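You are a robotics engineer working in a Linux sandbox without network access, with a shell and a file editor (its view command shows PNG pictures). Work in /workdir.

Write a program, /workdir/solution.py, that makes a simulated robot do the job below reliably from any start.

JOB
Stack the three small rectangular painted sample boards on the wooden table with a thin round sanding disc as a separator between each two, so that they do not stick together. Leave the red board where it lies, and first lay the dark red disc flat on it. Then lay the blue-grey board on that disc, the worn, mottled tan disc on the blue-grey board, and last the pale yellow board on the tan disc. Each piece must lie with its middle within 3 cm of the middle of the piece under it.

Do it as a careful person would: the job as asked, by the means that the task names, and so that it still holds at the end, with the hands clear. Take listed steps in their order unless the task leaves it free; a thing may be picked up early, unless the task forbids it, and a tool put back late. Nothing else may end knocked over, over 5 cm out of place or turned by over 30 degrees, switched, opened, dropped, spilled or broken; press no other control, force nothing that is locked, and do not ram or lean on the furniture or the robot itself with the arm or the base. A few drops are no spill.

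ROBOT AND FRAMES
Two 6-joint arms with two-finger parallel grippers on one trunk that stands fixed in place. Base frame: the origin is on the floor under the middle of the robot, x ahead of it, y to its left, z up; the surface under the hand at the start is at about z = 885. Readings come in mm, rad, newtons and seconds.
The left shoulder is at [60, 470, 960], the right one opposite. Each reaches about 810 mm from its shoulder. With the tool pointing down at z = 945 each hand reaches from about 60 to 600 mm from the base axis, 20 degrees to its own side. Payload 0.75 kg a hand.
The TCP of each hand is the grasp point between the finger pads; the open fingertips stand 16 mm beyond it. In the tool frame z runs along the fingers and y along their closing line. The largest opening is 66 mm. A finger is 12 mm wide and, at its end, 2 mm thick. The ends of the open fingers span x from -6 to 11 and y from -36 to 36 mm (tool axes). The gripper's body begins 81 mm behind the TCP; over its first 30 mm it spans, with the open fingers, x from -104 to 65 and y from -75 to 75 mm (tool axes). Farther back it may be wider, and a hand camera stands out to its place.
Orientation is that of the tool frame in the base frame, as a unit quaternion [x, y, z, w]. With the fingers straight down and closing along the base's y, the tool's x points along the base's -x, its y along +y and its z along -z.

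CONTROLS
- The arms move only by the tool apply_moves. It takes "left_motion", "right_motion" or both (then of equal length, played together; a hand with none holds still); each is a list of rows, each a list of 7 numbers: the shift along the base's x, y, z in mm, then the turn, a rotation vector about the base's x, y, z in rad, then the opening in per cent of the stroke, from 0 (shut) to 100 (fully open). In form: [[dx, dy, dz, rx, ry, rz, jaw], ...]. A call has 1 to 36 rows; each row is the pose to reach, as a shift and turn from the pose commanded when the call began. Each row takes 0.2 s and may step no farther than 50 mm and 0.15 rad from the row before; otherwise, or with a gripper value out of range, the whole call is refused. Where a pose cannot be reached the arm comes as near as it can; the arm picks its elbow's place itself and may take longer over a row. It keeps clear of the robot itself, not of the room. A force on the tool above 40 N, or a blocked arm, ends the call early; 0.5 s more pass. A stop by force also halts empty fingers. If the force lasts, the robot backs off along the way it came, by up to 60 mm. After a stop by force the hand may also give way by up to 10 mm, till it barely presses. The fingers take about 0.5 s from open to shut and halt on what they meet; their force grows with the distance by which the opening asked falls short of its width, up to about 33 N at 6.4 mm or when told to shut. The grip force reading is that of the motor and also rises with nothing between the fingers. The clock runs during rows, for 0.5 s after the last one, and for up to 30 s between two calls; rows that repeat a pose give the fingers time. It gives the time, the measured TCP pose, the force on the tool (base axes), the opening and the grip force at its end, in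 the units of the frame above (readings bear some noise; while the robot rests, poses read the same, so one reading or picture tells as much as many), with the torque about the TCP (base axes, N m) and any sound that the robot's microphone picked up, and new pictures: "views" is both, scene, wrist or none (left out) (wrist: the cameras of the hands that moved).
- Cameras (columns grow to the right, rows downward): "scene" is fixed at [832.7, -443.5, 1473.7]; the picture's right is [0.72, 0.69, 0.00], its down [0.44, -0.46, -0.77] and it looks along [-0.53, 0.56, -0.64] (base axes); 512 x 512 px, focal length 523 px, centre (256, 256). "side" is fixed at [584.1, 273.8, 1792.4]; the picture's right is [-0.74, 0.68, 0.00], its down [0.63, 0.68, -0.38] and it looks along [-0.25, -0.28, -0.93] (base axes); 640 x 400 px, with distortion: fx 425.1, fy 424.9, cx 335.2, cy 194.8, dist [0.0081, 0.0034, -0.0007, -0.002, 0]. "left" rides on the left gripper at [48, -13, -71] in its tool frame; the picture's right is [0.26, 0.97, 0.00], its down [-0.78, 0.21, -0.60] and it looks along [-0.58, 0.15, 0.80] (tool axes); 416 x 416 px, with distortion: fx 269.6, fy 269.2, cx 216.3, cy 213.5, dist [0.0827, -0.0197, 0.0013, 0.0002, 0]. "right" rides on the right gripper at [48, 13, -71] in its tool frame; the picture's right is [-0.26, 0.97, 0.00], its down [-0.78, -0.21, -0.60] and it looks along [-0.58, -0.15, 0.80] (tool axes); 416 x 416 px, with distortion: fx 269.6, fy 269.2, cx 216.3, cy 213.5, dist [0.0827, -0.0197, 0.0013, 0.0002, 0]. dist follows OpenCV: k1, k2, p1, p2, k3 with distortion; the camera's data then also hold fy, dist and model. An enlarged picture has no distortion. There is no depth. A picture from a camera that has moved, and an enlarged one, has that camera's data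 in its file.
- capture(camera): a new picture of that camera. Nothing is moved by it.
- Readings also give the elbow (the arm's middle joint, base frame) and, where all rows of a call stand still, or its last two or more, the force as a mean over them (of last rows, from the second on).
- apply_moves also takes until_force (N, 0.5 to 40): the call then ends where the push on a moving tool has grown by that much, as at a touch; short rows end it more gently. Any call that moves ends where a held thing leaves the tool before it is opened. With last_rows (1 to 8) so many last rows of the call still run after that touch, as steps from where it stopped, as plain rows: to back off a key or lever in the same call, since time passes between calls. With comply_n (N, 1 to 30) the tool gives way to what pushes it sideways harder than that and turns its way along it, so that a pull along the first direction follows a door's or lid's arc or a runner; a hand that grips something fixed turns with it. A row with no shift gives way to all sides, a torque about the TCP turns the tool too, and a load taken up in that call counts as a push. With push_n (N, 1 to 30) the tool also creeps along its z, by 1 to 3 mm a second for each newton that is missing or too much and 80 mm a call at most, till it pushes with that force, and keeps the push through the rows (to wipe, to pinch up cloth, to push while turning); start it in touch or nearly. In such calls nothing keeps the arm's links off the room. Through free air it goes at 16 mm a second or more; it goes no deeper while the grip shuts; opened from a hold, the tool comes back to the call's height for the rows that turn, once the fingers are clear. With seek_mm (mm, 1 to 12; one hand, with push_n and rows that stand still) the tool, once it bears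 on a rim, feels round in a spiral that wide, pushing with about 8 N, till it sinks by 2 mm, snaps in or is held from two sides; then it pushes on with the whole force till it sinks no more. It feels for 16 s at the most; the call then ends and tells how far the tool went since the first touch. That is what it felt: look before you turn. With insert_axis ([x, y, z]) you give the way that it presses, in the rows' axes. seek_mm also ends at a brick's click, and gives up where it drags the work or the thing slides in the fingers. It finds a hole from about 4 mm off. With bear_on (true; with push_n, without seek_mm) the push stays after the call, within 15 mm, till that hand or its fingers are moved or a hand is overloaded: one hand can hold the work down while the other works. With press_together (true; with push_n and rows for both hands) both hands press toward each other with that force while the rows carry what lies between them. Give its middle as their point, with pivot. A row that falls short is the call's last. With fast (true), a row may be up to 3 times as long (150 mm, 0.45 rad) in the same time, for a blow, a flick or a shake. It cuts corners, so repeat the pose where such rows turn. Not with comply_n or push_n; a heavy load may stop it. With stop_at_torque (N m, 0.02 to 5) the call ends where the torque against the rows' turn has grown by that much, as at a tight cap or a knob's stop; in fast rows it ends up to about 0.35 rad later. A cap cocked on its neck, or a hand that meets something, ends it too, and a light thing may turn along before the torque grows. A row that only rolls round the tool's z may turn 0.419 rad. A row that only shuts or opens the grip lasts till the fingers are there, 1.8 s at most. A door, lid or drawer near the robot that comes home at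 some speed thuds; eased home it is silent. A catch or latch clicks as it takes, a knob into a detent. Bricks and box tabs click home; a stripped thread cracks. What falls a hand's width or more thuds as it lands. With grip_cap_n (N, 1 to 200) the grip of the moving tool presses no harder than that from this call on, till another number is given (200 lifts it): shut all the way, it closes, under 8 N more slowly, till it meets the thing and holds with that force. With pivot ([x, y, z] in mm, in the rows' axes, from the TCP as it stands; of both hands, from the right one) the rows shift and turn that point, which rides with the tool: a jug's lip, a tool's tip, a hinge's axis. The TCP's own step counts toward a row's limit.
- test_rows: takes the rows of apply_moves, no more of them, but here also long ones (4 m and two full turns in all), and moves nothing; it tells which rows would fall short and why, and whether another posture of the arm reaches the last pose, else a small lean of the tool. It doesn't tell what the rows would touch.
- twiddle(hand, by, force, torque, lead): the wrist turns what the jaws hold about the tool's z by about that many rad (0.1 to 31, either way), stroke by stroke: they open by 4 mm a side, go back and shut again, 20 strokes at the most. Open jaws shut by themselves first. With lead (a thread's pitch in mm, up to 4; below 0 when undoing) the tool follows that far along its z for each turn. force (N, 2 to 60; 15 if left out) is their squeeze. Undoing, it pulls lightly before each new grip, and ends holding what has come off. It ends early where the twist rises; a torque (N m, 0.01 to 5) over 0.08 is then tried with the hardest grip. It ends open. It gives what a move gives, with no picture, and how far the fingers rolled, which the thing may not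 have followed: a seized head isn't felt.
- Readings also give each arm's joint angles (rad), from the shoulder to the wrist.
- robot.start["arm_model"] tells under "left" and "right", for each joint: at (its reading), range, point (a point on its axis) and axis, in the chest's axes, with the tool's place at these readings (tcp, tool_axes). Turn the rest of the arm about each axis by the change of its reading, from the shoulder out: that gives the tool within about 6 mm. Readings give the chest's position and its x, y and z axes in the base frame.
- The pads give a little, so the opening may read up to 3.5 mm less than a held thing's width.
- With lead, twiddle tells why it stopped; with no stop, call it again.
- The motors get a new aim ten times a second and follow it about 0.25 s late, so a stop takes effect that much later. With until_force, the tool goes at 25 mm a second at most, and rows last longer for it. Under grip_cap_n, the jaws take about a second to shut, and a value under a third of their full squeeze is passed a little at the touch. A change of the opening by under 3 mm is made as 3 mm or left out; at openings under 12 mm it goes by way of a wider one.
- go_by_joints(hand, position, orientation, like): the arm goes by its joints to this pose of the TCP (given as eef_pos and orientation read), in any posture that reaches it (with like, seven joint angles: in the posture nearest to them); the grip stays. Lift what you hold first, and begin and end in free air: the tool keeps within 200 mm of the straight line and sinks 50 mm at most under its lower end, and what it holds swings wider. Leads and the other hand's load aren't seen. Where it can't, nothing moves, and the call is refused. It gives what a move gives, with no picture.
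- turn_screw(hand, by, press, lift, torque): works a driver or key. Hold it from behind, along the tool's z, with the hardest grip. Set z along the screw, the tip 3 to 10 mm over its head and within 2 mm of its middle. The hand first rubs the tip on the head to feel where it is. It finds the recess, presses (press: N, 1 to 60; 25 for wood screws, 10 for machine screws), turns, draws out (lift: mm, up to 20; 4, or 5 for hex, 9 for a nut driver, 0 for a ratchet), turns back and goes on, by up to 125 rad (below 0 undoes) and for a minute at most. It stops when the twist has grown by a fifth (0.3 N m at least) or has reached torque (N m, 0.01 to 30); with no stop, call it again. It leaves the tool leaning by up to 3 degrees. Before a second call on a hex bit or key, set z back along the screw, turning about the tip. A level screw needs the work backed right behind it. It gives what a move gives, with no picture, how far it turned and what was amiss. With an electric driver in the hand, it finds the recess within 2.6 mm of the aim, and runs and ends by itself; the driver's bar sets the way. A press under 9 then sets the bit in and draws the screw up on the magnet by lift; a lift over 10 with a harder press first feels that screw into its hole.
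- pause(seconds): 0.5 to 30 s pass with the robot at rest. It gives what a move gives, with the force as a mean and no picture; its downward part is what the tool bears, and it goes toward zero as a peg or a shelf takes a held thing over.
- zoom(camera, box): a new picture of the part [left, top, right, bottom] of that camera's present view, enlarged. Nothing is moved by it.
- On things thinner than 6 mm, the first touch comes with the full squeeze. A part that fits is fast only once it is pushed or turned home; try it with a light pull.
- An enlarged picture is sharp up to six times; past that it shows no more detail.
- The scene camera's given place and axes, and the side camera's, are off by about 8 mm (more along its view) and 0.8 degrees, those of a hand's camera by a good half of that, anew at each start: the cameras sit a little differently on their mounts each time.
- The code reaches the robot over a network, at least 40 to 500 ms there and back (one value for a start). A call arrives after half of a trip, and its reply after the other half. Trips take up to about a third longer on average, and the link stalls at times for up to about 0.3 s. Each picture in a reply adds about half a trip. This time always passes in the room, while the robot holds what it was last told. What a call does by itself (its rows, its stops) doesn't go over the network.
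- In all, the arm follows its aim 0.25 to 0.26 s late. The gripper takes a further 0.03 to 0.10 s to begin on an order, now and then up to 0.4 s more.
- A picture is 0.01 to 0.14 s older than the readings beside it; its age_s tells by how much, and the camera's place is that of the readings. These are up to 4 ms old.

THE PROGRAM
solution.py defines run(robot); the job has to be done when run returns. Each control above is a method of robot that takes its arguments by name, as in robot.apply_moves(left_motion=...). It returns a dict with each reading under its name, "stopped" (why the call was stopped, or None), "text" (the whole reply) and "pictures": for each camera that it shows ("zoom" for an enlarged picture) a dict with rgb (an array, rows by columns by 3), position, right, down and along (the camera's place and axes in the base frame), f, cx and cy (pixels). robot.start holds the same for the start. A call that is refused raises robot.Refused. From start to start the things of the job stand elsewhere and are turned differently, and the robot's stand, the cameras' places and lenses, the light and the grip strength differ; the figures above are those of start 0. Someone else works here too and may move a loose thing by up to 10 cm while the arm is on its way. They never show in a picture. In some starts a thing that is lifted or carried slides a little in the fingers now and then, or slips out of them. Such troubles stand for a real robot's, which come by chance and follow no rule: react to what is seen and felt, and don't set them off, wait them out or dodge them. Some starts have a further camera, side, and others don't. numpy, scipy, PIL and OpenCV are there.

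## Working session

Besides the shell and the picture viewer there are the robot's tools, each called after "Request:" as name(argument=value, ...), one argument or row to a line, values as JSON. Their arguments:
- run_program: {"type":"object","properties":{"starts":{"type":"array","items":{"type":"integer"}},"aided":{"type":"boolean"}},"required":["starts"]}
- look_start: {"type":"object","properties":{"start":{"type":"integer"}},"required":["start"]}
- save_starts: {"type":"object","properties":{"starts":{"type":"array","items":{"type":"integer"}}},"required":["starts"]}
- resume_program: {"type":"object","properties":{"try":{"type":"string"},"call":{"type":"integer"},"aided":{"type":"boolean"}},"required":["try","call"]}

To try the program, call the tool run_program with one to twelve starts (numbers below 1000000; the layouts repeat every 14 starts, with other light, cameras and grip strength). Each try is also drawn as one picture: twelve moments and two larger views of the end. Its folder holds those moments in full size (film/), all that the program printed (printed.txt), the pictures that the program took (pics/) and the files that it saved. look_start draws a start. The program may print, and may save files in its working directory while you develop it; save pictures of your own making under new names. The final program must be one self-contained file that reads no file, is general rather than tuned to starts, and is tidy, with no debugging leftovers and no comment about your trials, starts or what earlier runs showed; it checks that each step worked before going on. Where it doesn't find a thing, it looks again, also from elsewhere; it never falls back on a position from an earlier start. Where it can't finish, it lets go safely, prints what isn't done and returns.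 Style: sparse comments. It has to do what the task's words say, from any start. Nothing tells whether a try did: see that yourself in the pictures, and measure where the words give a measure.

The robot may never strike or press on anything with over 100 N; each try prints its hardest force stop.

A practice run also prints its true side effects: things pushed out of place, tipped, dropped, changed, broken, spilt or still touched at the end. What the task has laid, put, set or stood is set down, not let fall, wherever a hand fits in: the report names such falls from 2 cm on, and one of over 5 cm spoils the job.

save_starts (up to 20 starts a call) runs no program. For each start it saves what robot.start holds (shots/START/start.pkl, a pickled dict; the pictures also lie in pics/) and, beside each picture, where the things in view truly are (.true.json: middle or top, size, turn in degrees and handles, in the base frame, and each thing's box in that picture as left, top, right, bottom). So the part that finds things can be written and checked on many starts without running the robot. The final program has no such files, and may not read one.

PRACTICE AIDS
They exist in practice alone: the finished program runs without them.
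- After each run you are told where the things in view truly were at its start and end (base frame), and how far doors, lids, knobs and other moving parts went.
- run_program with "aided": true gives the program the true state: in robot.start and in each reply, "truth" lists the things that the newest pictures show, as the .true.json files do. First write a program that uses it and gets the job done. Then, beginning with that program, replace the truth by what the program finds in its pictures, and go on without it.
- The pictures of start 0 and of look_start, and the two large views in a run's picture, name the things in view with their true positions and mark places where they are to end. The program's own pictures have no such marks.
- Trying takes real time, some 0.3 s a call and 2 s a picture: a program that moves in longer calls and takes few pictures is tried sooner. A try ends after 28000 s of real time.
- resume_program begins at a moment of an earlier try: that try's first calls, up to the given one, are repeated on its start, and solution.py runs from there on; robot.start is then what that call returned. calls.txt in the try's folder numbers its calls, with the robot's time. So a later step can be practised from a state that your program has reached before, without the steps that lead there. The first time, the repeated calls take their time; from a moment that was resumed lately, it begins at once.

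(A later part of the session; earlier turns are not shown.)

```bash
cd /workdir && wc -l src/* dev/* && cat src/a_vision.py
```

```text
  275 src/a_vision.py
  262 src/b_arm.py
  432 src/c_job.py
   55 dev/base.py
    4 dev/build.sh
   23 dev/col.py
   53 dev/dbg.py
   23 dev/kin.py
   20 dev/lib.py
   39 dev/probe_kp.py
   13 dev/sheet.py
    3 dev/show.sh
   38 dev/t_depth.py
   17 dev/t_find.py
   41 dev/t_fing.py
   13 dev/t_kp.py
   15 dev/t_lag.py
   41 dev/t_sag.py
   32 dev/tips.py
 1399 total
"""Stacks three sample boards with a sanding disc between each two.

Every piece is wider than the jaws. It is slid part way over the table's front
edge, taken by its faces, carried low and lowered on to the stack on one finger.
"""
from collections import namedtuple

import cv2
import numpy as np
from scipy.spatial.transform import Rotation as Rot

TABLE = 885.0
UP = np.array([0.0, 0.0, 1.0])

# tone: log(R/G), log(B/G) and log brightness, less those of the wood
Piece = namedtuple("Piece", "name round length width thick tone weight")
RED_BOARD = Piece("red board", False, 125, 85, 6, (0.39, 0.21, -0.30), (1.0, 0.6, 0.3))
RED_DISC = Piece("dark red disc", True, 128, 128, 2, (0.35, 0.24, -0.38), (1.0, 0.6, 0.3))
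BLUE_BOARD = Piece("blue-grey board", False, 125, 85, 6, (-0.39, 0.64, -0.25), (0.7, 0.6, 0.35))
TAN_DISC = Piece("tan disc", True, 128, 128, 2, (-0.02, 0.24, 0.0), (0.8, 1.3, 0.5))
YELLOW_BOARD = Piece("pale yellow board", False, 125, 85, 6, (-0.17, 0.05, 0.17), (1.8, 0.5, 0.5))
ORDER = (RED_BOARD, RED_DISC, BLUE_BOARD, TAN_DISC, YELLOW_BOARD)

# p: middle of the top face; R: x along the length, z out of the face
Pose = namedtuple("Pose", "p R")


def unit(v):
    v = np.asarray(v, float)
    return v / np.maximum(np.linalg.norm(v, axis=-1, keepdims=True), 1e-9)


def flat(angle):
    return np.array([np.cos(angle), np.sin(angle), 0.0])


def gap(a, b):
    return float(np.hypot(a[0] - b[0], a[1] - b[1]))


def sample(image, uv):
    shape = uv.shape[:-1]
    grid = np.clip(uv - 0.5, -9, 9999).reshape(shape[0], -1, 2).astype(np.float32)
    out = cv2.remap(image, grid, None, cv2.INTER_LINEAR, borderMode=cv2.BORDER_REPLICATE)
    return out.reshape(shape + image.shape[2:])


class View:
    """A picture with its camera."""

    def __init__(self, picture):
        self.pos = np.array(picture["position"], float)
        self.axes = Rot.from_matrix([picture[k] for k in ("right", "down", "along")]).as_matrix()
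        self.focal = np.array([picture["f"], picture.get("fy") or picture["f"]], float)
        self.centre = np.array([picture["cx"], picture["cy"]], float)
        self.dist = picture.get("dist")
        self.rgb = cv2.GaussianBlur(np.asarray(picture["rgb"], np.float32), (0, 0), 0.8)
        self.size = np.array(self.rgb.shape[1::-1])
        log = np.log(cv2.GaussianBlur(self.rgb, (0, 0), 0.7) + 6)
        self.tone = np.dstack([log[..., 0] - log[..., 1], log[..., 2] - log[..., 1], log.mean(-1)])
        self.wood = None

    def project(self, points):
        local = (np.asarray(points, float) - self.pos) @ self.axes.T
        xy = local[..., :2] / np.maximum(local[..., 2:], 1.0)
        if self.dist is not None:
            k1, k2, p1, p2, k3 = self.dist
            x, y = xy[..., 0], xy[..., 1]
            r = np.minimum(x * x + y * y, 2.0)
            gain = 1 + r * (k1 + r * (k2 + r * k3))
            xy = np.stack([x * gain + 2 * p1 * x * y + p2 * (r + 2 * x * x),
                           y * gain + p1 * (r + 2 * y * y) + 2 * p2 * x * y], -1)
        return self.centre + self.focal * xy

    def shows(self, uv, margin=2):
        return np.all((uv > margin) & (uv < self.size - margin), axis=-1)

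    def find_wood(self):
        x, y = np.meshgrid(np.arange(320, 760, 6.0), np.arange(-340, 420, 6.0))
        uv = self.project(np.dstack([x, y, np.full_like(x, TABLE)]))
        tone = sample(self.tone, uv)[self.shows(uv)]
        warm = tone[(tone[:, 1] < -0.25) & (tone[:, 0] < 0.6) & (tone[:, 2] > 3.9)]
        self.wood = np.median(warm if len(warm) > 40 else self.tone.reshape(-1, 3), axis=0)

    def unlike(self, piece, tone=None):
        """Per pixel, 0 for the piece's colour up to 1 for any other."""
        tone = self.wood + piece.tone if tone is None else tone
        far = np.linalg.norm((self.tone - tone) * piece.weight, axis=-1)
        return (far ** 2 / (far ** 2 + 0.17 ** 2)).astype(np.float32)

    def not_table(self):
        grey = np.clip((self.tone[..., 1] - self.wood[1] - 0.10) / 0.2, 0, 1)
        dark = np.clip((self.wood[2] - self.tone[..., 2] - 0.35) / 0.5, 0, 1)
        return np.maximum(grey, dark).astype(np.float32)


def polyline(corners, step):
    """Points along the corners, and the way that the line runs at each."""
    points, ways = [], []
    for a, b in zip(corners[:-1], corners[1:]):
        n = max(2, int(np.linalg.norm(b - a) / step))
        points.append(a + np.outer((np.arange(n) + 0.5) / n, b - a))
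        ways.append(np.tile(unit(b - a), (n, 1)))
    return np.vstack(points), np.vstack(ways)


def outline(piece, pose):
    """Points on the rim of the top face, the tangents there and the outward normals."""
    if piece.round:
        a = np.linspace(0, 2 * np.pi, 96, endpoint=False)
        points = np.column_stack([np.cos(a), np.sin(a), 0 * a]) * piece.length / 2
        ways = np.cross(UP, unit(points))
    else:
        signs = np.array([[1, 1, 0], [-1, 1, 0], [-1, -1, 0], [1, -1, 0], [1, 1, 0]])
        points, ways = polyline(signs * [piece.length / 2, piece.width / 2, 0], 4.3)
    return pose.p + pose.R.apply(points), pose.R.apply(ways), pose.R.apply(np.cross(ways, UP))


def shifted(x, pivot, points):
    return pivot + x[:3] + Rot.from_rotvec(x[3:]).apply(points - pivot)


def find_edges(view, uv, normal, unlike, reach):
    """Offsets along the normals to the nearest strong edge, and their strengths."""
    t = np.arange(-reach - 2, reach + 2.01, 0.5)
    line = uv[:, None] + t[None, :, None] * normal[:, None]
    if reach > 3:
        profile = sample(unlike, line)
        slope = profile[:, 8:] - profile[:, :-8]
    else:
        profile = sample(view.rgb, line)
        slope = np.linalg.norm(profile[:, 6:-2] - profile[:, 2:-6], axis=-1) / 40
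    t = t[4:-4]
    best = np.argmax(slope * np.exp(-0.5 * (t / reach) ** 2), axis=1)
    rows = np.arange(len(uv))
    k = np.clip(best, 1, len(t) - 2)
    a, b, c = slope[rows, k - 1], slope[rows, k], slope[rows, k + 1]
    offset = t[k] + 0.25 * np.clip((c - a) / np.maximum(2 * b - a - c, 1e-6), -2, 2)
    seen = view.shows(uv + offset[:, None] * normal) & view.shows(uv)
    return offset, np.clip(b / 0.3, 0, 1) * seen


def fit(view, contours, pivot, spread, reaches, start=None):
    """Moves the contours, as one body, on to their edges in the picture.

    A contour is (points, tangents, normals, unlike). spread is the expected size of the
    shift (mm) and the turn about pivot (rad). Gives that move and each contour's support.
    """
    spread = np.maximum(np.asarray(spread, float), 1e-6)
    x = np.zeros(6) if start is None else np.array(start, float)
    points, ways, outs = (np.vstack([c[i] for c in contours]) for i in range(3))
    ends = np.cumsum([0] + [len(c[0]) for c in contours])
    parts = [slice(a, b) for a, b in zip(ends[:-1], ends[1:])]

    def place(x):
        uv, ahead, beside = (view.project(shifted(x, pivot, points + d)) for d in (0, ways, outs))
        normal = unit((ahead - uv)[:, ::-1] * [1, -1])
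        return uv, normal * np.sign(np.sum(normal * (beside - uv), axis=1))[:, None]

    for reach in reaches:
        uv, normal = place(x)
        found = [find_edges(view, uv[s], normal[s], c[3], reach) for s, c in zip(parts, contours)]
        offset, strength = (np.concatenate(v) for v in zip(*found))
        steps = np.diag([0.1] * 3 + [0.001] * 3)
        slope = np.column_stack([np.sum((view.project(shifted(x + d, pivot, points)) - uv) * normal, axis=1)
                                 / d.sum() for d in steps]) * spread
        noise, change = 0.8 + 0.3 * reach, np.zeros(6)
        for tolerance in (1.0, 0.6, 0.35, 0.25, 0.25):
            w = strength / (1 + ((offset - slope @ change) / (tolerance * reach)) ** 2) ** 2 / noise ** 2
            change = np.linalg.solve(slope.T @ (slope * w[:, None]) + np.eye(6),
                                     slope.T @ (w * offset) - x / spread)
        x = x + change * spread

    uv, normal = place(x)
    support = []
    for s, c in zip(parts, contours):
        offset, strength = find_edges(view, uv[s], normal[s], c[3], 3)
        rise = sample(c[3], uv[s] + 3 * normal[s]) - sample(c[3], uv[s] - 3 * normal[s])
        found = np.sum((np.abs(offset) < 1.5) & (strength > 0.4) & (rise > 0.06))
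        support.append(float(found / max(view.shows(uv[s]).sum(), 0.6 * len(offset), 1)))
    return x, support


def moved(pose, x, pivot):
    return Pose(shifted(x, pivot, pose.p), Rot.from_rotvec(x[3:]) * pose.R)


def face_tone(view, piece, pose):
    points = outline(piece, pose)[0]
    uv = view.project(np.vstack([pose.p + k * (points - pose.p) for k in (0.3, 0.5, 0.7)]))
    tone = sample(view.tone, uv)[view.shows(uv)]
    return np.median(tone, axis=0) if len(tone) else view.wood + piece.tone


def settle(view, piece, pose, spread, reach):
    """Refines a piece's pose; gives it with the share of its rim that was seen."""
    contour = outline(piece, pose) + (view.unlike(piece),)
    x, _ = fit(view, [contour], pose.p, spread, (reach, reach, max(4, reach / 2)))
    contour = contour[:3] + (view.unlike(piece, face_tone(view, piece, moved(pose, x, pose.p))),)
    x, support = fit(view, [contour], pose.p, spread, (max(4, reach / 3), 4, 2.5, 2), x)
    return moved(pose, x, pose.p), support[0]


def candidates(view, piece, z, near=None, radius=None):
    """The likeliest places of a piece that lies flat with its top at z."""
    cell = 2.5
    low, high = np.array([150.0, -540.0]), np.array([880.0, 640.0])
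    if near is not None:
        low, high = near[:2] - radius - 85, near[:2] + radius + 85
    x, y = np.meshgrid(*(np.arange(a, b, cell) for a, b in zip(low, high)), indexing="ij")
    uv = view.project(np.dstack([x, y, np.full_like(x, z)]))
    seen = view.shows(uv).astype(np.float32)
    unlike = cv2.GaussianBlur(sample(view.unlike(piece), uv), (0, 0), 1.0)
    grad = np.stack(np.gradient(unlike)) * seen
    grad = (grad / np.sqrt((grad ** 2).sum(0) + 0.04 ** 2)).astype(np.float32)
    # Near a known place, what the dark hand hides counts neither for nor against the piece.
    lit = seen * (sample(view.tone, uv)[..., 2] > view.wood[2] - (9 if near is None else 0.95))
    best, yaws = np.full(x.shape, -9.0), np.zeros(x.shape)
    for yaw in [0.0] if piece.round else np.radians(np.arange(0, 180, 6)):
        points, _, outs = outline(piece, Pose(np.zeros(3), Rot.from_rotvec(yaw * UP)))
        kernels = np.zeros((4, 65, 65), np.float32)
        for scale, k, value in ((1, 0, outs[:, 0]), (1, 1, outs[:, 1]), (0.8, 2, 0.5), (0.4, 2, 0.5), (0.9, 3, 1)):
            i, j = np.round(points[:, :2].T * scale / cell).astype(int) + 32
            np.add.at(kernels[k], (i, j), value / len(points))
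        rim_x, rim_y, face, shown = (cv2.filter2D(image, -1, kernel, borderType=cv2.BORDER_REPLICATE)
                                     for image, kernel in zip((*grad, unlike * lit, lit), kernels))
        score = (rim_x + rim_y - 0.5 * face) / np.maximum(0.15 + 0.85 * shown, 0.5)
        yaws[score > best] = yaw
        best = np.maximum(best, score)
    if near is not None:
        best[np.hypot(x - near[0], y - near[1]) > radius] = -9
    for _ in range(3):
        k = np.unravel_index(np.argmax(best), best.shape)
        if best[k] < 0.05:
            return
        yield Pose(np.array([x[k], y[k], z]), Rot.from_rotvec(yaws[k] * UP)), best[k]
        best[np.hypot(x - x[k], y - y[k]) < 30] = -9


def find_table_edge(view):
    """The front edge as x = a + b * y, or None."""
    x, y = np.meshgrid(np.arange(190, 420, 0.5), np.arange(-330, 400, 5.0))
    uv = view.project(np.dstack([x, y, np.full_like(x, TABLE)]))
    off = sample(view.not_table(), uv)
    seen = view.shows(uv)
    step = (off[:, :-12] - off[:, 12:]) * (seen[:, :-12] & seen[:, 12:])
    at, y = x[0, 6:-6], y[:, 0]
    best = (0, 0, 0)
    for b in np.arange(-0.12, 0.121, 0.005):
        votes = np.mean([np.interp(at + b * v, at, row, 0, 0) for v, row in zip(y, step)], axis=0)
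        best = max(best, (votes.max(), at[votes.argmax()], b))
    if best[0] < 0.12:
        return None
    contour = edge_line(best[1:], -330, 400) + (view.not_table(),)
    pivot = np.array([best[1], 0, TABLE])
    move, _ = fit(view, [contour], pivot, (10, 0, 0, 0, 0, 0.05), (4, 2.5, 2))
    return best[1] + move[0], best[2] - move[5]


def edge_line(edge, y0, y1):
    points, ways = polyline(np.array([[edge[0] + edge[1] * y, y, TABLE] for y in (y0, y1)]), 6.0)
    return points, ways, np.cross(UP, ways)


def finger_outline(opening):
    """The outline of both fingertips as a hand's camera sees them, in tool axes."""
    parts = []
    for side in (-1, 1):
        y = opening / 2
        for ends, out in (([[14.3, y + 9.6, -8], [8.5, y + 2, 16]], (1, 0, 0)),
                          ([[8.5, y, 16], [-1.3, y, 16]], (0, -side, 0)),
                          ([[-1.3, y, 16], [-7.8, y + 1.2, -8]], (0, -side, 0))):
            points, ways = polyline(np.array(ends) * [1, side, 1], 1.2)
            parts.append((points, ways, np.tile(out, (len(points), 1))))
    return tuple(np.vstack(v) for v in zip(*parts))
```

```bash
cd /workdir && cat src/b_arm.py
```

```text
JOINTS = [0, 1, 3, 4, 5, 6]
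STROKE = 66.0
TIP = 16.0
PRESS_FORCE = 7.0
STIFFNESS = 1.5
SAG = 0.049
PRESS_TILT, GRIP_TILT, LEAVE_TILT = np.radians([65, 28, 30])


class Trouble(Exception):
    """A step did not work."""


def grip_frame(side, tilt, heading):
    """Fingers along heading and tilted down by tilt, one above the other."""
    along = flat(heading) * np.cos(tilt) - UP * np.sin(tilt)
    closing = side * (flat(heading) * np.sin(tilt) + UP * np.cos(tilt))
    return Rot.from_matrix(np.column_stack([np.cross(closing, along), closing, along]))


class Hand:
    """One arm. Its poses are readings plus the error that its camera last showed."""

    def __init__(self, robot, name):
        self.robot, self.name = robot, name
        self.side = 1 if name == "left" else -1
        start = robot.start
        model = start["arm_model"][name]
        origin, chest = np.array(start["chest position"]), np.array(start["chest axes"])
        self.at = np.array(model["at"])[JOINTS]
        self.limits = np.array(model["range"])[JOINTS]
        self.joint_points = origin + np.array(model["point"])[JOINTS] @ chest
        self.joint_axes = unit(np.array(model["axis"])[JOINTS] @ chest)
        self.tool = Pose(origin + np.array(model["tcp"]) @ chest,
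                         Rot.from_matrix((np.array(model["tool_axes"]) @ chest).T))
        self.lead = np.zeros(6)
        self.jaw = 100.0
        self.empty = None
        self.grip = None
        self.way_out = []
        self.forget_error()
        self.read(start)
        self.aim, self.sink = self.p, 0.0
        camera = View(start["pictures"][name])
        camera.find_wood()
        self.wood = camera.wood
        self.mount = (self.R.inv().apply(camera.pos - self.p), camera.axes @ self.R.as_matrix())
        self.mount_known = False

    def forget_error(self):
        self.error = Pose(np.zeros(3), Rot.identity())

    def read(self, reply):
        self.reading = Pose(np.array(reply[self.name + "_eef_pos"], float),
                            Rot.from_quat(reply[self.name + "_orientation"]))
        self.q = np.array(reply[self.name + "_joint angles"], float)[JOINTS]
        self.width = reply[self.name + "_width"]
        self.squeeze = reply[self.name + "_finger_force"]
        self.force = np.array(reply[self.name + "_wrist_force"], float)

    @property
    def p(self):
        return self.reading.p + self.error.p

    @property
    def R(self):
        return self.error.R * self.reading.R

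    @property
    def held(self):
        return Pose(self.p + self.R.apply(self.grip.p), self.R * self.grip.R)

    def lower_finger(self, depth, jaw):
        """The point on the lower finger's face, depth behind its tip, in tool axes."""
        return np.array([3.6, -self.side * (jaw / 200 * STROKE + 0.05 * depth), TIP - depth])

    def on_lower_finger(self, point, depth, tilt, heading, jaw):
        """The waypoint that puts that point of the lower finger at a given point."""
        R = grip_frame(self.side, tilt, heading)
        return point - R.apply(self.lower_finger(depth, jaw)), R, jaw

    def forward(self, q):
        turn, shift, axes, points = np.eye(3), np.zeros(3), [], []
        for axis, point, angle in zip(self.joint_axes, self.joint_points, q - self.at):
            axes.append(turn @ axis)
            points.append(turn @ point + shift)
            step = cv2.Rodrigues(axes[-1] * angle)[0]
            turn, shift = step @ turn, step @ (shift - points[-1]) + points[-1]
        p = turn @ self.tool.p + shift
        jacobian = np.vstack([np.cross(axes, p - np.array(points)).T, 200 * np.array(axes).T])
        return Pose(p, Rot.from_matrix(turn) * self.tool.R), jacobian

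    def inverse(self, goal, q):
        for _ in range(40):
            pose, jacobian = self.forward(q)
            miss = np.r_[goal.p - pose.p, 200 * (goal.R * pose.R.inv()).as_rotvec()]
            if np.linalg.norm(miss) < 0.1:
                break
            step = np.linalg.solve(jacobian.T @ jacobian + 25 * np.eye(6), jacobian.T @ miss)
            q = q + step / max(1, np.abs(step).max() / 0.3)
        return q, np.linalg.norm(miss)

    def reaches(self, p, R):
        """Whether the pose lies well clear of joint limits, a straight elbow and a straight wrist."""
        q, miss = self.inverse(Pose(p, R), np.array([1.1, 0.3, 1.7, -0.7, 1.2, 0.0]))
        inside = np.all((q > self.limits[:, 0] + 0.12) & (q < self.limits[:, 1] - 0.12))
        return miss < 1 and inside and q[2] > 0.6 and q[4] > 0.35

    def rows(self, way, step, turn):
        """Rows through the waypoints (p, R, jaw). The aim makes up for friction and sag."""
        here = Pose(self.p, self.R)
        model = self.forward(self.q)[0]
        origin = self.forward(self.q + self.lead)[0]
        p0, R0, q, lead = here.p, here.R, self.q, self.lead
        to_reading = self.error.R.inv()
        for p1, R1, jaw in way:
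            spin = (R1 * R0.inv()).as_rotvec()
            n = int(max(1, np.ceil(np.linalg.norm(p1 - p0) / step), np.ceil(np.linalg.norm(spin) / turn)))
            for share in np.arange(1, n + 1) / n:
                p, R = p0 + share * (p1 - p0), Rot.from_rotvec(share * spin) * R0
                goal = Pose(model.p + p - here.p, to_reading * R * self.reading.R.inv() * model.R)
                q_next, miss = self.inverse(goal, q)
                if miss > 5:
                    raise Trouble(f"the {self.name} hand cannot reach {np.round(p)}")
                radius = gap(goal.p, self.joint_points[0])
                lag = np.array([3.5, 6 + 0.027 * radius, 7, 4, 3, 4]) / 1000
                lead, q = np.clip(lead + 6 * (q_next - q), -lag, lag), q_next
                aim = self.forward(q + lead)[0]
                droop = SAG * (radius - gap(model.p, self.joint_points[0]))
                yield [*(aim.p - origin.p + droop * UP), *(aim.R * origin.R.inv()).as_rotvec(), jaw], lead
            p0, R0 = p1, R1

    def play(self, rows):
        motion = [[float(v) for v in row] for row in rows]
        try:
            reply = self.robot.apply_moves(**{self.name + "_motion": motion}, views="none")
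        except self.robot.Refused as refusal:
            raise Trouble(f"a move was refused: {refusal}") from refusal
        self.read(reply)
        self.jaw = motion[-1][6]
        if reply["stopped"]:
            self.lead = np.zeros(6)
            raise Trouble(f"the {self.name} hand was stopped: {reply['stopped']}")

    def follow(self, way, step=20.0, turn=0.08):
        plan = list(self.rows(way, step, turn))
        base = np.zeros(7)
        for first in range(0, len(plan), 36):
            part = plan[first:first + 36]
            back = Rot.from_rotvec(base[3:6]).inv()
            self.lead = part[-1][1]
            self.play([[*(row[:3] - base[:3]), *(Rot.from_rotvec(row[3:6]) * back).as_rotvec(), row[6]]
                       for row, _ in part])
            base = np.array(part[-1][0])

    def go(self, p, R=None, jaw=None, step=20.0, within=None):
        R, jaw = self.R if R is None else R, self.jaw if jaw is None else jaw
        self.follow([(p, R, jaw)], step)
        for _ in range(3 if within else 0):
            if np.linalg.norm(p - self.p) < within and (R * self.R.inv()).magnitude() < 0.025:
                break
            self.follow([(p, R, jaw)], 8.0)

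    def park(self):
        self.forget_error()
        self.follow([(np.array([*self.p[:2], max(self.p[2], 975)]), self.R, self.jaw),
                     (np.array([215.0, 250.0 * self.side, 1040.0]), grip_frame(self.side, PRESS_TILT, 0), 100)])

    def withdraw(self):
        """Backs out from whatever the fingers are at, and parks."""
        way, self.way_out, self.grip = self.way_out, [], None
        if way:
            self.follow(way, 8.0)
        self.park()

    def set_jaw(self, *openings):
        self.play([[0, 0, 0, 0, 0, 0, jaw] for jaw in openings])

    def shut_empty(self):
        self.set_jaw(0, 0)
        self.empty = (self.width, self.squeeze)

    def holds(self):
        return self.width > self.empty[0] + 0.35 or self.squeeze > 1.2 * self.empty[1]

    def press_frame(self, points):
        for tilt, heading in ((65, 0), (58, -15), (52, -25), (48, -10), (75, 15)):
            R = grip_frame(self.side, np.radians(tilt), self.side * np.radians(heading))
            if all(self.reaches(point - R.apply([0, 0, TIP]), R) for point in points):
                return R
        raise Trouble(f"the {self.name} hand cannot reach {np.round(points[0])}")

    def press(self, z):
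        """Lowers the fingertips, expected to touch with the TCP at z, till they stop following."""
        self.follow([(np.array([*self.p[:2], z + 9]), self.R, 0)], 5.0)
        short = 0.0
        while self.p[2] > z - 16:
            before = self.p[2]
            self.follow([(self.p - 4 * UP, self.R, 0)], 4.0)
            sunk = before - self.p[2]
            log("press", self.p[2] - z, self.force)
            short = short + 4 - sunk if sunk < 3 else 0.0
            if short > 4.5 and sunk < 1.5:
                self.aim, self.sink = self.p - short * UP, 12.0
                return
        raise Trouble("the fingertips found nothing to press on")

    def steer(self, aims, step):
        """Moves the aim, which in contact lies off the hand's pose, through these points."""
        self.follow([(self.p + aim - self.aim, self.R, self.jaw) for aim in aims], step)
        self.aim = aims[-1]

    def drag(self, goal):
        """Draws the pressing fingertips level to a point, keeping their push about steady."""
        stages = int(np.ceil((gap(goal, self.p) - 3) / 55))
        for left in range(stages, 0, -1):
            way = (goal - self.p) * [1, 1, 0] / left
            self.steer([self.p + way + 3 * unit(way) - self.sink * UP], 12.0 if np.linalg.norm(way) > 30 else 6.0)
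            log("drag", self.p, "strain", self.aim - self.p, self.force)
            self.sink = np.clip(self.sink + np.clip(0.7 * (PRESS_FORCE - self.force[2]) / STIFFNESS, -5, 5), 5, 24)

    def let_up(self):
        self.steer([self.p - 0.5 * self.sink * UP, self.p + 12 * UP, self.p + 50 * UP], 14.0)

    def view(self, picture=None):
        """The hand camera's picture, placed by the hand's pose."""
        if picture is None:
            picture = self.robot.capture(camera=self.name)["pictures"][self.name]
        view = View(picture)
        view.wood = self.wood
        if not self.mount_known and self.width > 60:
            view.pos, view.axes = self.mount
            light = np.clip((view.tone[..., 2] - view.wood[2] + 1.2) / 0.6, 0, 1).astype(np.float32)
            x, support = fit(view, [finger_outline(self.width) + (light,)], view.pos,
                             (4, 4, 4, 0.005, 0.005, 0.005), (35, 25, 12, 6, 3, 2))
            if support[0] > 0.8:
                self.mount = (view.pos - x[:3], view.axes @ Rot.from_rotvec(x[3:]).as_matrix())
                self.mount_known = True
        view.pos = self.p + self.R.apply(self.mount[0])
        view.axes = self.mount[1] @ self.R.as_matrix().T
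        return view

    def correct(self, x):
        """Takes in a fit by which the world seemed moved by x about the TCP."""
        back = Rot.from_rotvec(x[3:]).inv()
        self.error = Pose(self.error.p - back.apply(x[:3]), back * self.error.R)


def fit_widely(view, things, others, pivot, spread):
    """Fits pieces and other contours, as one body, from several first guesses."""
    contours = [outline(piece, pose) + (view.unlike(piece),) for piece, pose in things] + others
    shares = np.array([1.0] * len(things) + [0.5] * len(others))
    tries = []
    for start in [np.zeros(3)] + [k * 1.2 * spread[0] * axis for axis in view.axes[:2] for k in (-1, 1)]:
        x, _ = fit(view, contours, pivot, spread, (40, 28, 16, 8), np.r_[start, 0, 0, 0])
        tuned = [outline(piece, pose) + (view.unlike(piece, face_tone(view, piece, moved(pose, x, pivot))),)
                 for piece, pose in things]
        x, support = fit(view, tuned + others, pivot, spread, (12, 7, 4, 2.5, 2), x)
        tries.append((shares @ support - 0.01 * np.sum((x / spread) ** 2), x, support))
    return max(tries, key=lambda t: t[0])[1:]
```

```bash
cd /workdir && cat src/c_job.py
```

```text
OVERHANG = 43.0
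DEPTH = 33.0
ALLOWED = 26.0
TRIES = 7
INWARD = flat(0)


def chord(piece, pose, direction):
    """From the middle to the rim along a direction."""
    if piece.round:
        return piece.length / 2
    d = np.abs(unit(pose.R.inv().apply(direction)[:2])) + 1e-6
    return min(piece.length / 2 / d[0], piece.width / 2 / d[1])


def extent(piece, pose, direction):
    return float(((outline(piece, pose)[0] - pose.p) @ direction).max())


def outside(piece, pose, points):
    """How far points lie outside a flat piece (below 0: inside), seen from above."""
    local = ((points - pose.p) @ pose.R.as_matrix())[..., :2]
    if piece.round:
        return np.linalg.norm(local, axis=-1) - piece.length / 2
    d = np.abs(local) - [piece.length / 2, piece.width / 2]
    return np.linalg.norm(np.maximum(d, 0), axis=-1) + np.minimum(d.max(-1), 0)


def level(count):
    """The height of the top of so many pieces in the stack."""
    return TABLE + sum(piece.thick for piece in ORDER[:count])


def find(view, piece, z, near=None, radius=None):
    for guess, score in candidates(view, piece, z, near, radius):
        if score < 0.4:
            break
        scale = view.focal[0] / np.linalg.norm(guess.p - view.pos)
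        pose, support = settle(view, piece, guess, (6, 6, 0, 0, 0, 0.08), max(5, 6 * scale))
        log("   find", piece.name, float(score), support)
        if score > 0.62 or support > 0.5:
            return pose
    return None


class Job:
    def __init__(self, robot):
        self.robot = robot
        self.hands = [Hand(robot, "left"), Hand(robot, "right")]
        self.scene_shift = np.zeros(3)
        self.scene = None
        self.edge = None
        self.poses = {}
        self.stacked = 1

    # Seeing

    def overview(self):
        self.scene = View(self.robot.capture(camera="scene")["pictures"]["scene"])
        self.scene.pos += self.scene_shift
        self.scene.find_wood()

    def close_up(self, *points, margin=115.0):
        scene = self.scene
        uv = scene.project(np.array(points))
        half = margin * scene.focal[0] / ((points[0] - scene.pos) @ scene.axes[2])
        size = min(np.ptp(uv, axis=0).max() + 2 * half, scene.size.min())
        corner = np.clip((uv.min(0) + uv.max(0) - size) / 2, 0, scene.size - size)
        box = [int(v) for v in (*corner, *(corner + size))]
        view = View(self.robot.zoom(camera="scene", box=box)["pictures"]["zoom"])
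        view.pos += self.scene_shift
        view.wood = scene.wood
        return view

    def views(self):
        """The last overview, then a new one, the side camera and each hand's from above."""
        yield self.scene
        yield self.close_up(np.array([450.0, 50, TABLE]), margin=360)
        if "side" in self.robot.start["pictures"]:
            view = View(self.robot.capture(camera="side")["pictures"]["side"])
            view.find_wood()
            yield view
        for hand in self.hands:
            hand.go(np.array([340.0, 290 * hand.side, 1130]), grip_frame(hand.side, PRESS_TILT, 0), 100)
            view = hand.view()
            hand.park()
            yield view

    def search(self, piece, z):
        return next(filter(None, (find(view, piece, z) for view in self.views())), None)

    def look(self, piece, near, radius, hand=None):
        """Finds a piece close to a point, failing that with the hand's camera."""
        pose = find(self.close_up(near, margin=85 + radius), piece, near[2], near, radius)
        if pose is None and hand is not None:
            pose = find(hand.view(), piece, near[2], near, radius)
            log("   wrist look", poses={piece: pose})
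        return pose

    def calibrate(self):
        """Brings the fixed camera's idea of the table into line with the sizes and the hands."""
        starts = [(hand.view(self.robot.start["pictures"][hand.name]), hand.p) for hand in self.hands]
        for hand in self.hands:
            hand.park()
        self.overview()

        def in_sight():
            found = ((piece, find(self.scene, piece, TABLE + piece.thick)) for piece in ORDER)
            return [(piece, pose) for piece, pose in found if pose is not None]

        heights, shifts = [], []
        for piece, pose in in_sight():
            loose, support = settle(self.close_up(pose.p), piece, pose, (30, 30, 30, 0.06, 0.06, 0.08), 16)
            log("height", piece.name, pose.p[2] - loose.p[2], support)
            if support > 0.6:
                heights.append(pose.p[2] - loose.p[2])
        self.scene_shift = np.median(heights or [0]) * UP
        self.scene.pos += self.scene_shift
        things = in_sight()
        for view, pivot in starts:
            shown = [(piece, pose) for piece, pose in things if view.shows(view.project(pose.p), 30)]
            if shown:
                x, support = fit_widely(view, shown, [], pivot, (18, 18, 5, 0.04, 0.04, 0.04))
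                log("start fit", x[:3], np.degrees(x[3:]), support)
                if sum(support) > 1.0:
                    shifts.append(x[:3] * [1, 1, 0])
        if shifts:
            self.scene_shift += np.mean(shifts, axis=0)
        self.overview()
        self.edge = next(filter(None, map(find_table_edge, self.views())), None)
        log("shift", self.scene_shift, "edge", self.edge)
        if self.edge is None:
            raise Trouble("the table's front edge is not in sight")

    def inside_edge(self, point):
        return point[0] - self.edge[0] - self.edge[1] * point[1]

    def review(self):
        """Finds the loose pieces and the top of the stack, and counts what is stacked."""
        self.overview()
        for piece in ORDER[self.stacked:]:
            pose = self.search(piece, TABLE + piece.thick)
            if pose is not None:
                self.poses[piece] = pose
            else:
                self.poses.pop(piece, None)
        top, piece = ORDER[self.stacked - 1:self.stacked + 1]
        if top in self.poses and piece in self.poses and gap(self.poses[top].p, self.poses[piece].p) < 75:
            pose = self.look(piece, np.array([*self.poses[piece].p[:2], level(self.stacked + 1)]), 30)
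            log("laid", pose and pose.p - self.poses[top].p, poses={piece: pose})
            if pose is not None and gap(pose.p, self.poses[top].p) < ALLOWED:
                self.poses[piece] = pose
                self.stacked += 1
            return
        pose = self.search(top, level(self.stacked))
        if pose is None:
            raise Trouble(f"the {top.name} is not in sight")
        self.move_stack(pose)
        log("review", poses=self.poses)

    def move_stack(self, pose):
        top = ORDER[self.stacked - 1]
        for piece in ORDER[:self.stacked - 1]:
            self.poses[piece] = self.poses[piece]._replace(p=self.poses[piece].p + pose.p - self.poses[top].p)
        self.poses[top] = pose

    # Sliding

    def pick_heading(self, piece, pose):
        normal = -np.arctan(self.edge[1])
        if piece.round:
            return normal
        x = pose.R.apply([1, 0, 0])
        skew = (np.arctan2(x[1], x[0]) - normal + np.pi / 4) % (np.pi / 2) - np.pi / 4
        return normal + np.clip(skew, -0.25, 0.25)

    def rest_inside(self, piece, pose):
        """How far inside the edge the middle stays when the piece overhangs."""
        return max(20.0, chord(piece, pose, flat(self.pick_heading(piece, pose))) - OVERHANG)

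    def slide_route(self, hand, piece):
        pose = self.poses[piece]
        rim = outline(piece, pose)[0][::2] - pose.p
        others = [(other, where) for other, where in self.poses.items() if other != piece]

        def cost(route):
            path = polyline(np.array([pose.p] + route), 12.0)[0]
            length = np.cumsum(np.linalg.norm(np.diff(path, axis=0, prepend=[pose.p]), axis=1))
            squeeze = 0.0
            for other, where in others:
                now = outside(other, where, pose.p + rim).min()
                room = outside(other, where, path[:, None] + rim).min(axis=1)
                squeeze += np.maximum(np.minimum(20, now + 0.2 * length - 2) - room, 0).sum()
            return length[-1] + 0.35 * abs(hand.side * route[-1][1] - 190) + 12 * squeeze, squeeze

        inside = self.rest_inside(piece, pose)
        goals = [np.array([self.edge[0] + self.edge[1] * y + inside, y, pose.p[2]])
                 for y in hand.side * np.arange(0.0, 301, 15)]
        routes = [[goal] for goal in goals]
        best = min(routes, key=cost)
        if cost(best)[1] > 3:
            vias = [pose.p + r * flat(a) for r in (45, 90, 150) for a in np.arange(0, 6.28, np.pi / 6)]
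            routes += [[via, goal] for via in vias for goal in goals[::2]
                       if self.inside_edge(via) > 40 and -260 < via[1] < 360]
            best = min(routes, key=cost)
        return best

    def slide(self, hand, piece):
        """Presses the shut fingertips on the piece and draws it over the front edge."""
        pose = self.poses[piece]
        route = self.slide_route(hand, piece)
        spot = pose.p + max(14, 30 - self.inside_edge(pose.p)) * INWARD
        R = hand.press_frame([spot] + route)
        tcp = spot - R.apply([3.6, 0, TIP])
        hand.follow([(tcp + 70 * UP, R, 100), (tcp + 45 * UP, R, 100)])
        hand.shut_empty()
        hand.go(tcp + 22 * UP, R, within=4)
        now = self.look(piece, pose.p, 25, hand)
        log("hover", hand.p - tcp, "route", route, poses={piece: now})
        if now is None or gap(now.p, pose.p) > 14:
            raise Trouble(f"the {piece.name} has moved")
        hand.press(tcp[2])
        hold = (pose.p - hand.p) * [1, 1, 0]
        route[-1] = route[-1] + min(20, max(0, self.inside_edge(pose.p) - self.inside_edge(route[-1]))) * INWARD
        for point in route:
            hand.drag(point - hold)
        expected = np.array([*(hand.p + hold)[:2], pose.p[2]])
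        now = self.look(piece, expected, 30, hand)
        log("dragged", expected, poses={piece: now})
        if now is None:
            raise Trouble(f"the {piece.name} did not follow the fingertips")
        rest = (self.rest_inside(piece, now) - self.inside_edge(now.p)) * INWARD
        hand.drag(hand.p + rest)
        hand.let_up()
        self.poses[piece] = now._replace(p=now.p + rest)

    # Picking and laying

    def pick(self, hand, piece):
        """Lifts the overhang on the lower finger, pivoting on the far end, and shuts the jaws."""
        pose = self.poses[piece]
        heading = self.pick_heading(piece, pose)
        ahead = flat(heading)

        def near_end(pose):
            return pose.p - chord(piece, pose, ahead) * ahead - piece.thick * UP

        hand.error = Pose(np.array([-3.0, 0, -7]), Rot.from_rotvec(0.05 * np.cross(UP, ahead)))
        p, R, _ = hand.on_lower_finger(near_end(pose) - 48 * ahead + 38 * UP, DEPTH, GRIP_TILT, heading, 100)
        p = p + R.apply([16, 0, 0])
        hand.follow([(p + 30 * UP, R, 100), (p, R, 100)])
        pose = self.look(piece, pose.p, 30)
        log("at edge", pose and self.inside_edge(pose.p), poses={piece: pose})
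        if pose is None:
            raise Trouble(f"the {piece.name} is not at the edge")
        near = near_end(pose)
        depth = min(DEPTH, (-self.inside_edge(near) - 9) / np.cos(GRIP_TILT))
        if depth < 0.6 * DEPTH and self.inside_edge(pose.p) > self.rest_inside(piece, pose) + 6:
            raise Trouble(f"the {piece.name} does not overhang enough")
        view = hand.view()
        line = edge_line(self.edge, pose.p[1] - 220, pose.p[1] + 220)
        clear = (outside(piece, pose, line[0]) > 6) & view.shows(view.project(line[0]), -40)
        x, support = fit_widely(view, [(piece, pose)], [tuple(v[clear] for v in line) + (view.not_table(),)],
                                hand.p, (10, 10, 10, 0.05, 0.05, 0.05))
        hand.correct(x)
        log("wrist", hand.error.p, np.degrees(hand.error.R.as_rotvec()), support)
        if support[0] < 0.45:
            raise Trouble(f"the {hand.name} camera does not show the {piece.name}")

        def under(forward, height, jaw=100):
            return hand.on_lower_finger(near + forward * ahead + height * UP, depth, GRIP_TILT, heading, jaw)

        hand.go(*under(-depth - 6, -2), step=14, within=3)
        hand.way_out = [under(-depth - 6, -2)]
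        hand.go(*under(0, -11), step=8, within=2)
        hand.way_out.insert(0, under(0, -11))
        span = chord(piece, pose, ahead) + extent(piece, pose, ahead)
        height = span * np.sin(GRIP_TILT) + 5 - (STROKE - piece.thick) / 2 * np.cos(GRIP_TILT)
        hand.follow([under(2, 10), under(span - np.sqrt(span ** 2 - height ** 2) + 2, height)], 7.0)
        log("lifted", truth=piece)
        hand.set_jaw(85, 70, 55, 40, 25, 0, 0)
        hand.way_out = []
        log("shut", hand.width, hand.squeeze, hand.empty, "depth", depth, truth=piece)
        if not hand.holds():
            raise Trouble(f"the jaws missed the {piece.name}")
        tipped = Rot.from_rotvec(GRIP_TILT * np.cross(UP, ahead)) * pose.R
        middle = [3.6, hand.side * piece.thick / 2, TIP - depth + chord(piece, pose, ahead)]
        hand.grip = Pose(np.array(middle), R.inv() * tipped)

    def see_held(self, hand, piece, view, slid=False):
        """Corrects the hand's pose and its grip by the piece that it holds."""
        guess = hand.held
        x, support = fit_widely(view, [(piece, guess)], [], guess.p, (12, 12, 12, 0.06, 0.06, 0.08))
        pose = moved(guess, x, guess.p)
        log("held", x[:3], np.degrees(x[3:]), support, hand.width, hand.squeeze, poses={piece: pose})
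        if not hand.holds():
            raise Trouble(f"the {piece.name} has slipped out")
        if support[0] < 0.45:
            raise Trouble(f"the {piece.name} is not seen in the hand")
        normal = pose.R.apply(UP)
        lean = Rot.from_rotvec(np.cross(guess.R.apply(UP), normal))
        miss = pose.p - hand.p - (lean * hand.R).apply(hand.grip.p)
        hand.error = Pose(hand.error.p + (normal * (miss @ normal) if slid else miss), lean * hand.error.R)
        hand.grip = Pose(hand.R.inv().apply(pose.p - hand.p), hand.R.inv() * pose.R)

    def floor(self, points):
        """The height of the table or the stack under each point."""
        heights = np.full(len(points), TABLE)
        for piece in ORDER[:self.stacked]:
            heights[outside(piece, self.poses[piece], points) < 0] = self.poses[piece].p[2]
        return heights

    def above(self, hand, piece, target, heading, height=None):
        """The hand's pose from which the piece tips down on to the target.

        Its far end is so high above the target, or else it just touches what is under it.
        """
        R = grip_frame(hand.side, GRIP_TILT, heading)
        middle = target + extent(piece, hand.grip, UP) * (1 - np.cos(GRIP_TILT)) * flat(heading)
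        rim = outline(piece, Pose(np.zeros(3), R * hand.grip.R))[0]
        face = middle + np.vstack([k * rim for k in np.linspace(1, 0.5, 16)])
        rise = ((self.floor(face) if height is None else target[2] + height) - face[:, 2]).max()
        return middle + rise * UP + R.apply([0, hand.side * piece.thick, 0] - hand.grip.p), R

    def lay_heading(self, hand, piece, target):
        for heading in -hand.side * np.radians([0, 12, 24, 36, 48]):
            leave = hand.on_lower_finger(target - 62 * flat(heading) + 25 * UP, DEPTH, LEAVE_TILT, heading, 70)
            if hand.reaches(*self.above(hand, piece, target, heading, 15)) and hand.reaches(*leave[:2]):
                return heading
        raise Trouble(f"the {hand.name} hand cannot reach the stack")

    def carry(self, hand, piece):
        """Brings the piece over the stack, looking at both on the way. Gives the heading."""
        top = ORDER[self.stacked - 1]
        hand.follow([(hand.p + 12 * UP + 6 * INWARD, hand.R, 0), (hand.p + 14 * UP + 25 * INWARD, hand.R, 0)], 10.0)
        self.see_held(hand, piece, self.close_up(hand.held.p), slid=True)
        for _ in range(3):
            target = self.poses[top].p
            heading = self.lay_heading(hand, piece, target)
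            p, R = self.above(hand, piece, target - 70 * flat(heading), heading, 18)
            hand.follow([(hand.p + max(0, p[2] - hand.p[2]) * UP, hand.R, 0), (p, R, 0)], 18.0)
            pose = self.look(top, target, 20) or self.look(top, target, 115)
            log("target", poses={top: pose})
            if pose is None:
                raise Trouble(f"the {top.name} is not in sight")
            self.move_stack(pose)
            if gap(pose.p, target) < 15:
                break
        hand.go(*self.above(hand, piece, pose.p - 4 * flat(heading), heading, 14), step=14, within=4)
        self.see_held(hand, piece, self.close_up(hand.held.p))
        return heading

    def lay(self, hand, piece, target, heading):
        """Sets the far end down, opens, and lowers the near end on the lower finger."""
        ahead = flat(heading)
        p, R = self.above(hand, piece, target - 4 * ahead, heading)
        hand.go(p + 6 * UP, R, step=6, within=2.5)
        hand.go(p - 1.5 * UP, R, step=4)
        log("down", np.degrees(heading), hand.p - p, truth=piece)
        half = chord(piece, hand.grip, UP)
        depth = float(np.clip(TIP - hand.grip.p[2] + half, 8, 45))
        for jaws in ((22,), (34, 46), (58, 70), (80, 90)):
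            hand.set_jaw(*jaws)
            log("opened", "depth", depth, truth=piece)
        hand.grip = None
        end = target - (half - 3) * ahead + (8 + depth * np.sin(LEAVE_TILT)) * UP
        p, R, _ = hand.on_lower_finger(end, depth, LEAVE_TILT, heading, 90)
        hand.way_out = [(p - (depth + 25) * ahead + 12 * UP, R, 90)]
        log("lower by", p - hand.p)
        hand.follow([(p, R, 90)], 5.0, 0.04)
        log("low", hand.p - p, truth=piece)
        for back in (10, 20, 30, depth + 14):
            hand.follow([(p - back * ahead, R, 90)], 4.0)
            log("back", hand.p - p, truth=piece)
        hand.follow([(p - (depth + 26) * ahead + 14 * UP, R, 90), (p - (depth + 33) * ahead + 60 * UP, R, 90)], 14.0)
        hand.way_out = []

    def put_aside(self, hand, piece):
        """Lays what the hand holds on the nearest clear patch of the table."""
        here = hand.held.p
        spots = [np.array([self.edge[0] + x, hand.side * y, TABLE])
                 for x in range(70, 200, 20) for y in range(0, 300, 20)]

        def cost(spot):
            room = min(outside(other, pose, spot) for other, pose in self.poses.items() if other != piece)
            return gap(spot, here) + 20 * max(0, 85 - room)

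        spot = min(spots, key=cost)
        heading = self.lay_heading(hand, piece, spot)
        hand.go(*self.above(hand, piece, spot, heading, level(self.stacked) - TABLE + 14), step=14)
        self.lay(hand, piece, spot, heading)

    def stack(self, piece):
        pose = self.poses[piece]
        hand = self.hands[0 if pose.p[1] > 40 else 1]
        try:
            if not (self.inside_edge(pose.p) < self.rest_inside(piece, pose) + 6 and -45 < hand.side * pose.p[1] < 320):
                self.slide(hand, piece)
            self.pick(hand, piece)
            heading = self.carry(hand, piece)
            self.lay(hand, piece, self.poses[ORDER[self.stacked - 1]].p, heading)
        except Trouble as trouble:
            print(f"While at the {piece.name}: {trouble}.")
            if hand.grip is not None and hand.holds():
                self.put_aside(hand, piece)
        finally:
            hand.withdraw()

    def work(self):
        self.calibrate()
        self.review()
        tries = dict.fromkeys(ORDER, 0)
        while self.stacked < len(ORDER):
            piece = ORDER[self.stacked]
            if piece not in self.poses:
                raise Trouble(f"the {piece.name} is not in sight")
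            if tries[piece] == TRIES:
                raise Trouble(f"the {piece.name} could not be laid in {TRIES} tries")
            tries[piece] += 1
            self.stack(piece)
            self.review()


def run(robot):
    job = Job(robot)
    try:
        job.work()
        print("All five pieces are stacked.")
    except Trouble as trouble:
        print(f"Stopped: {trouble}. Not stacked: {', '.join(piece.name for piece in ORDER[job.stacked:])}.")
```

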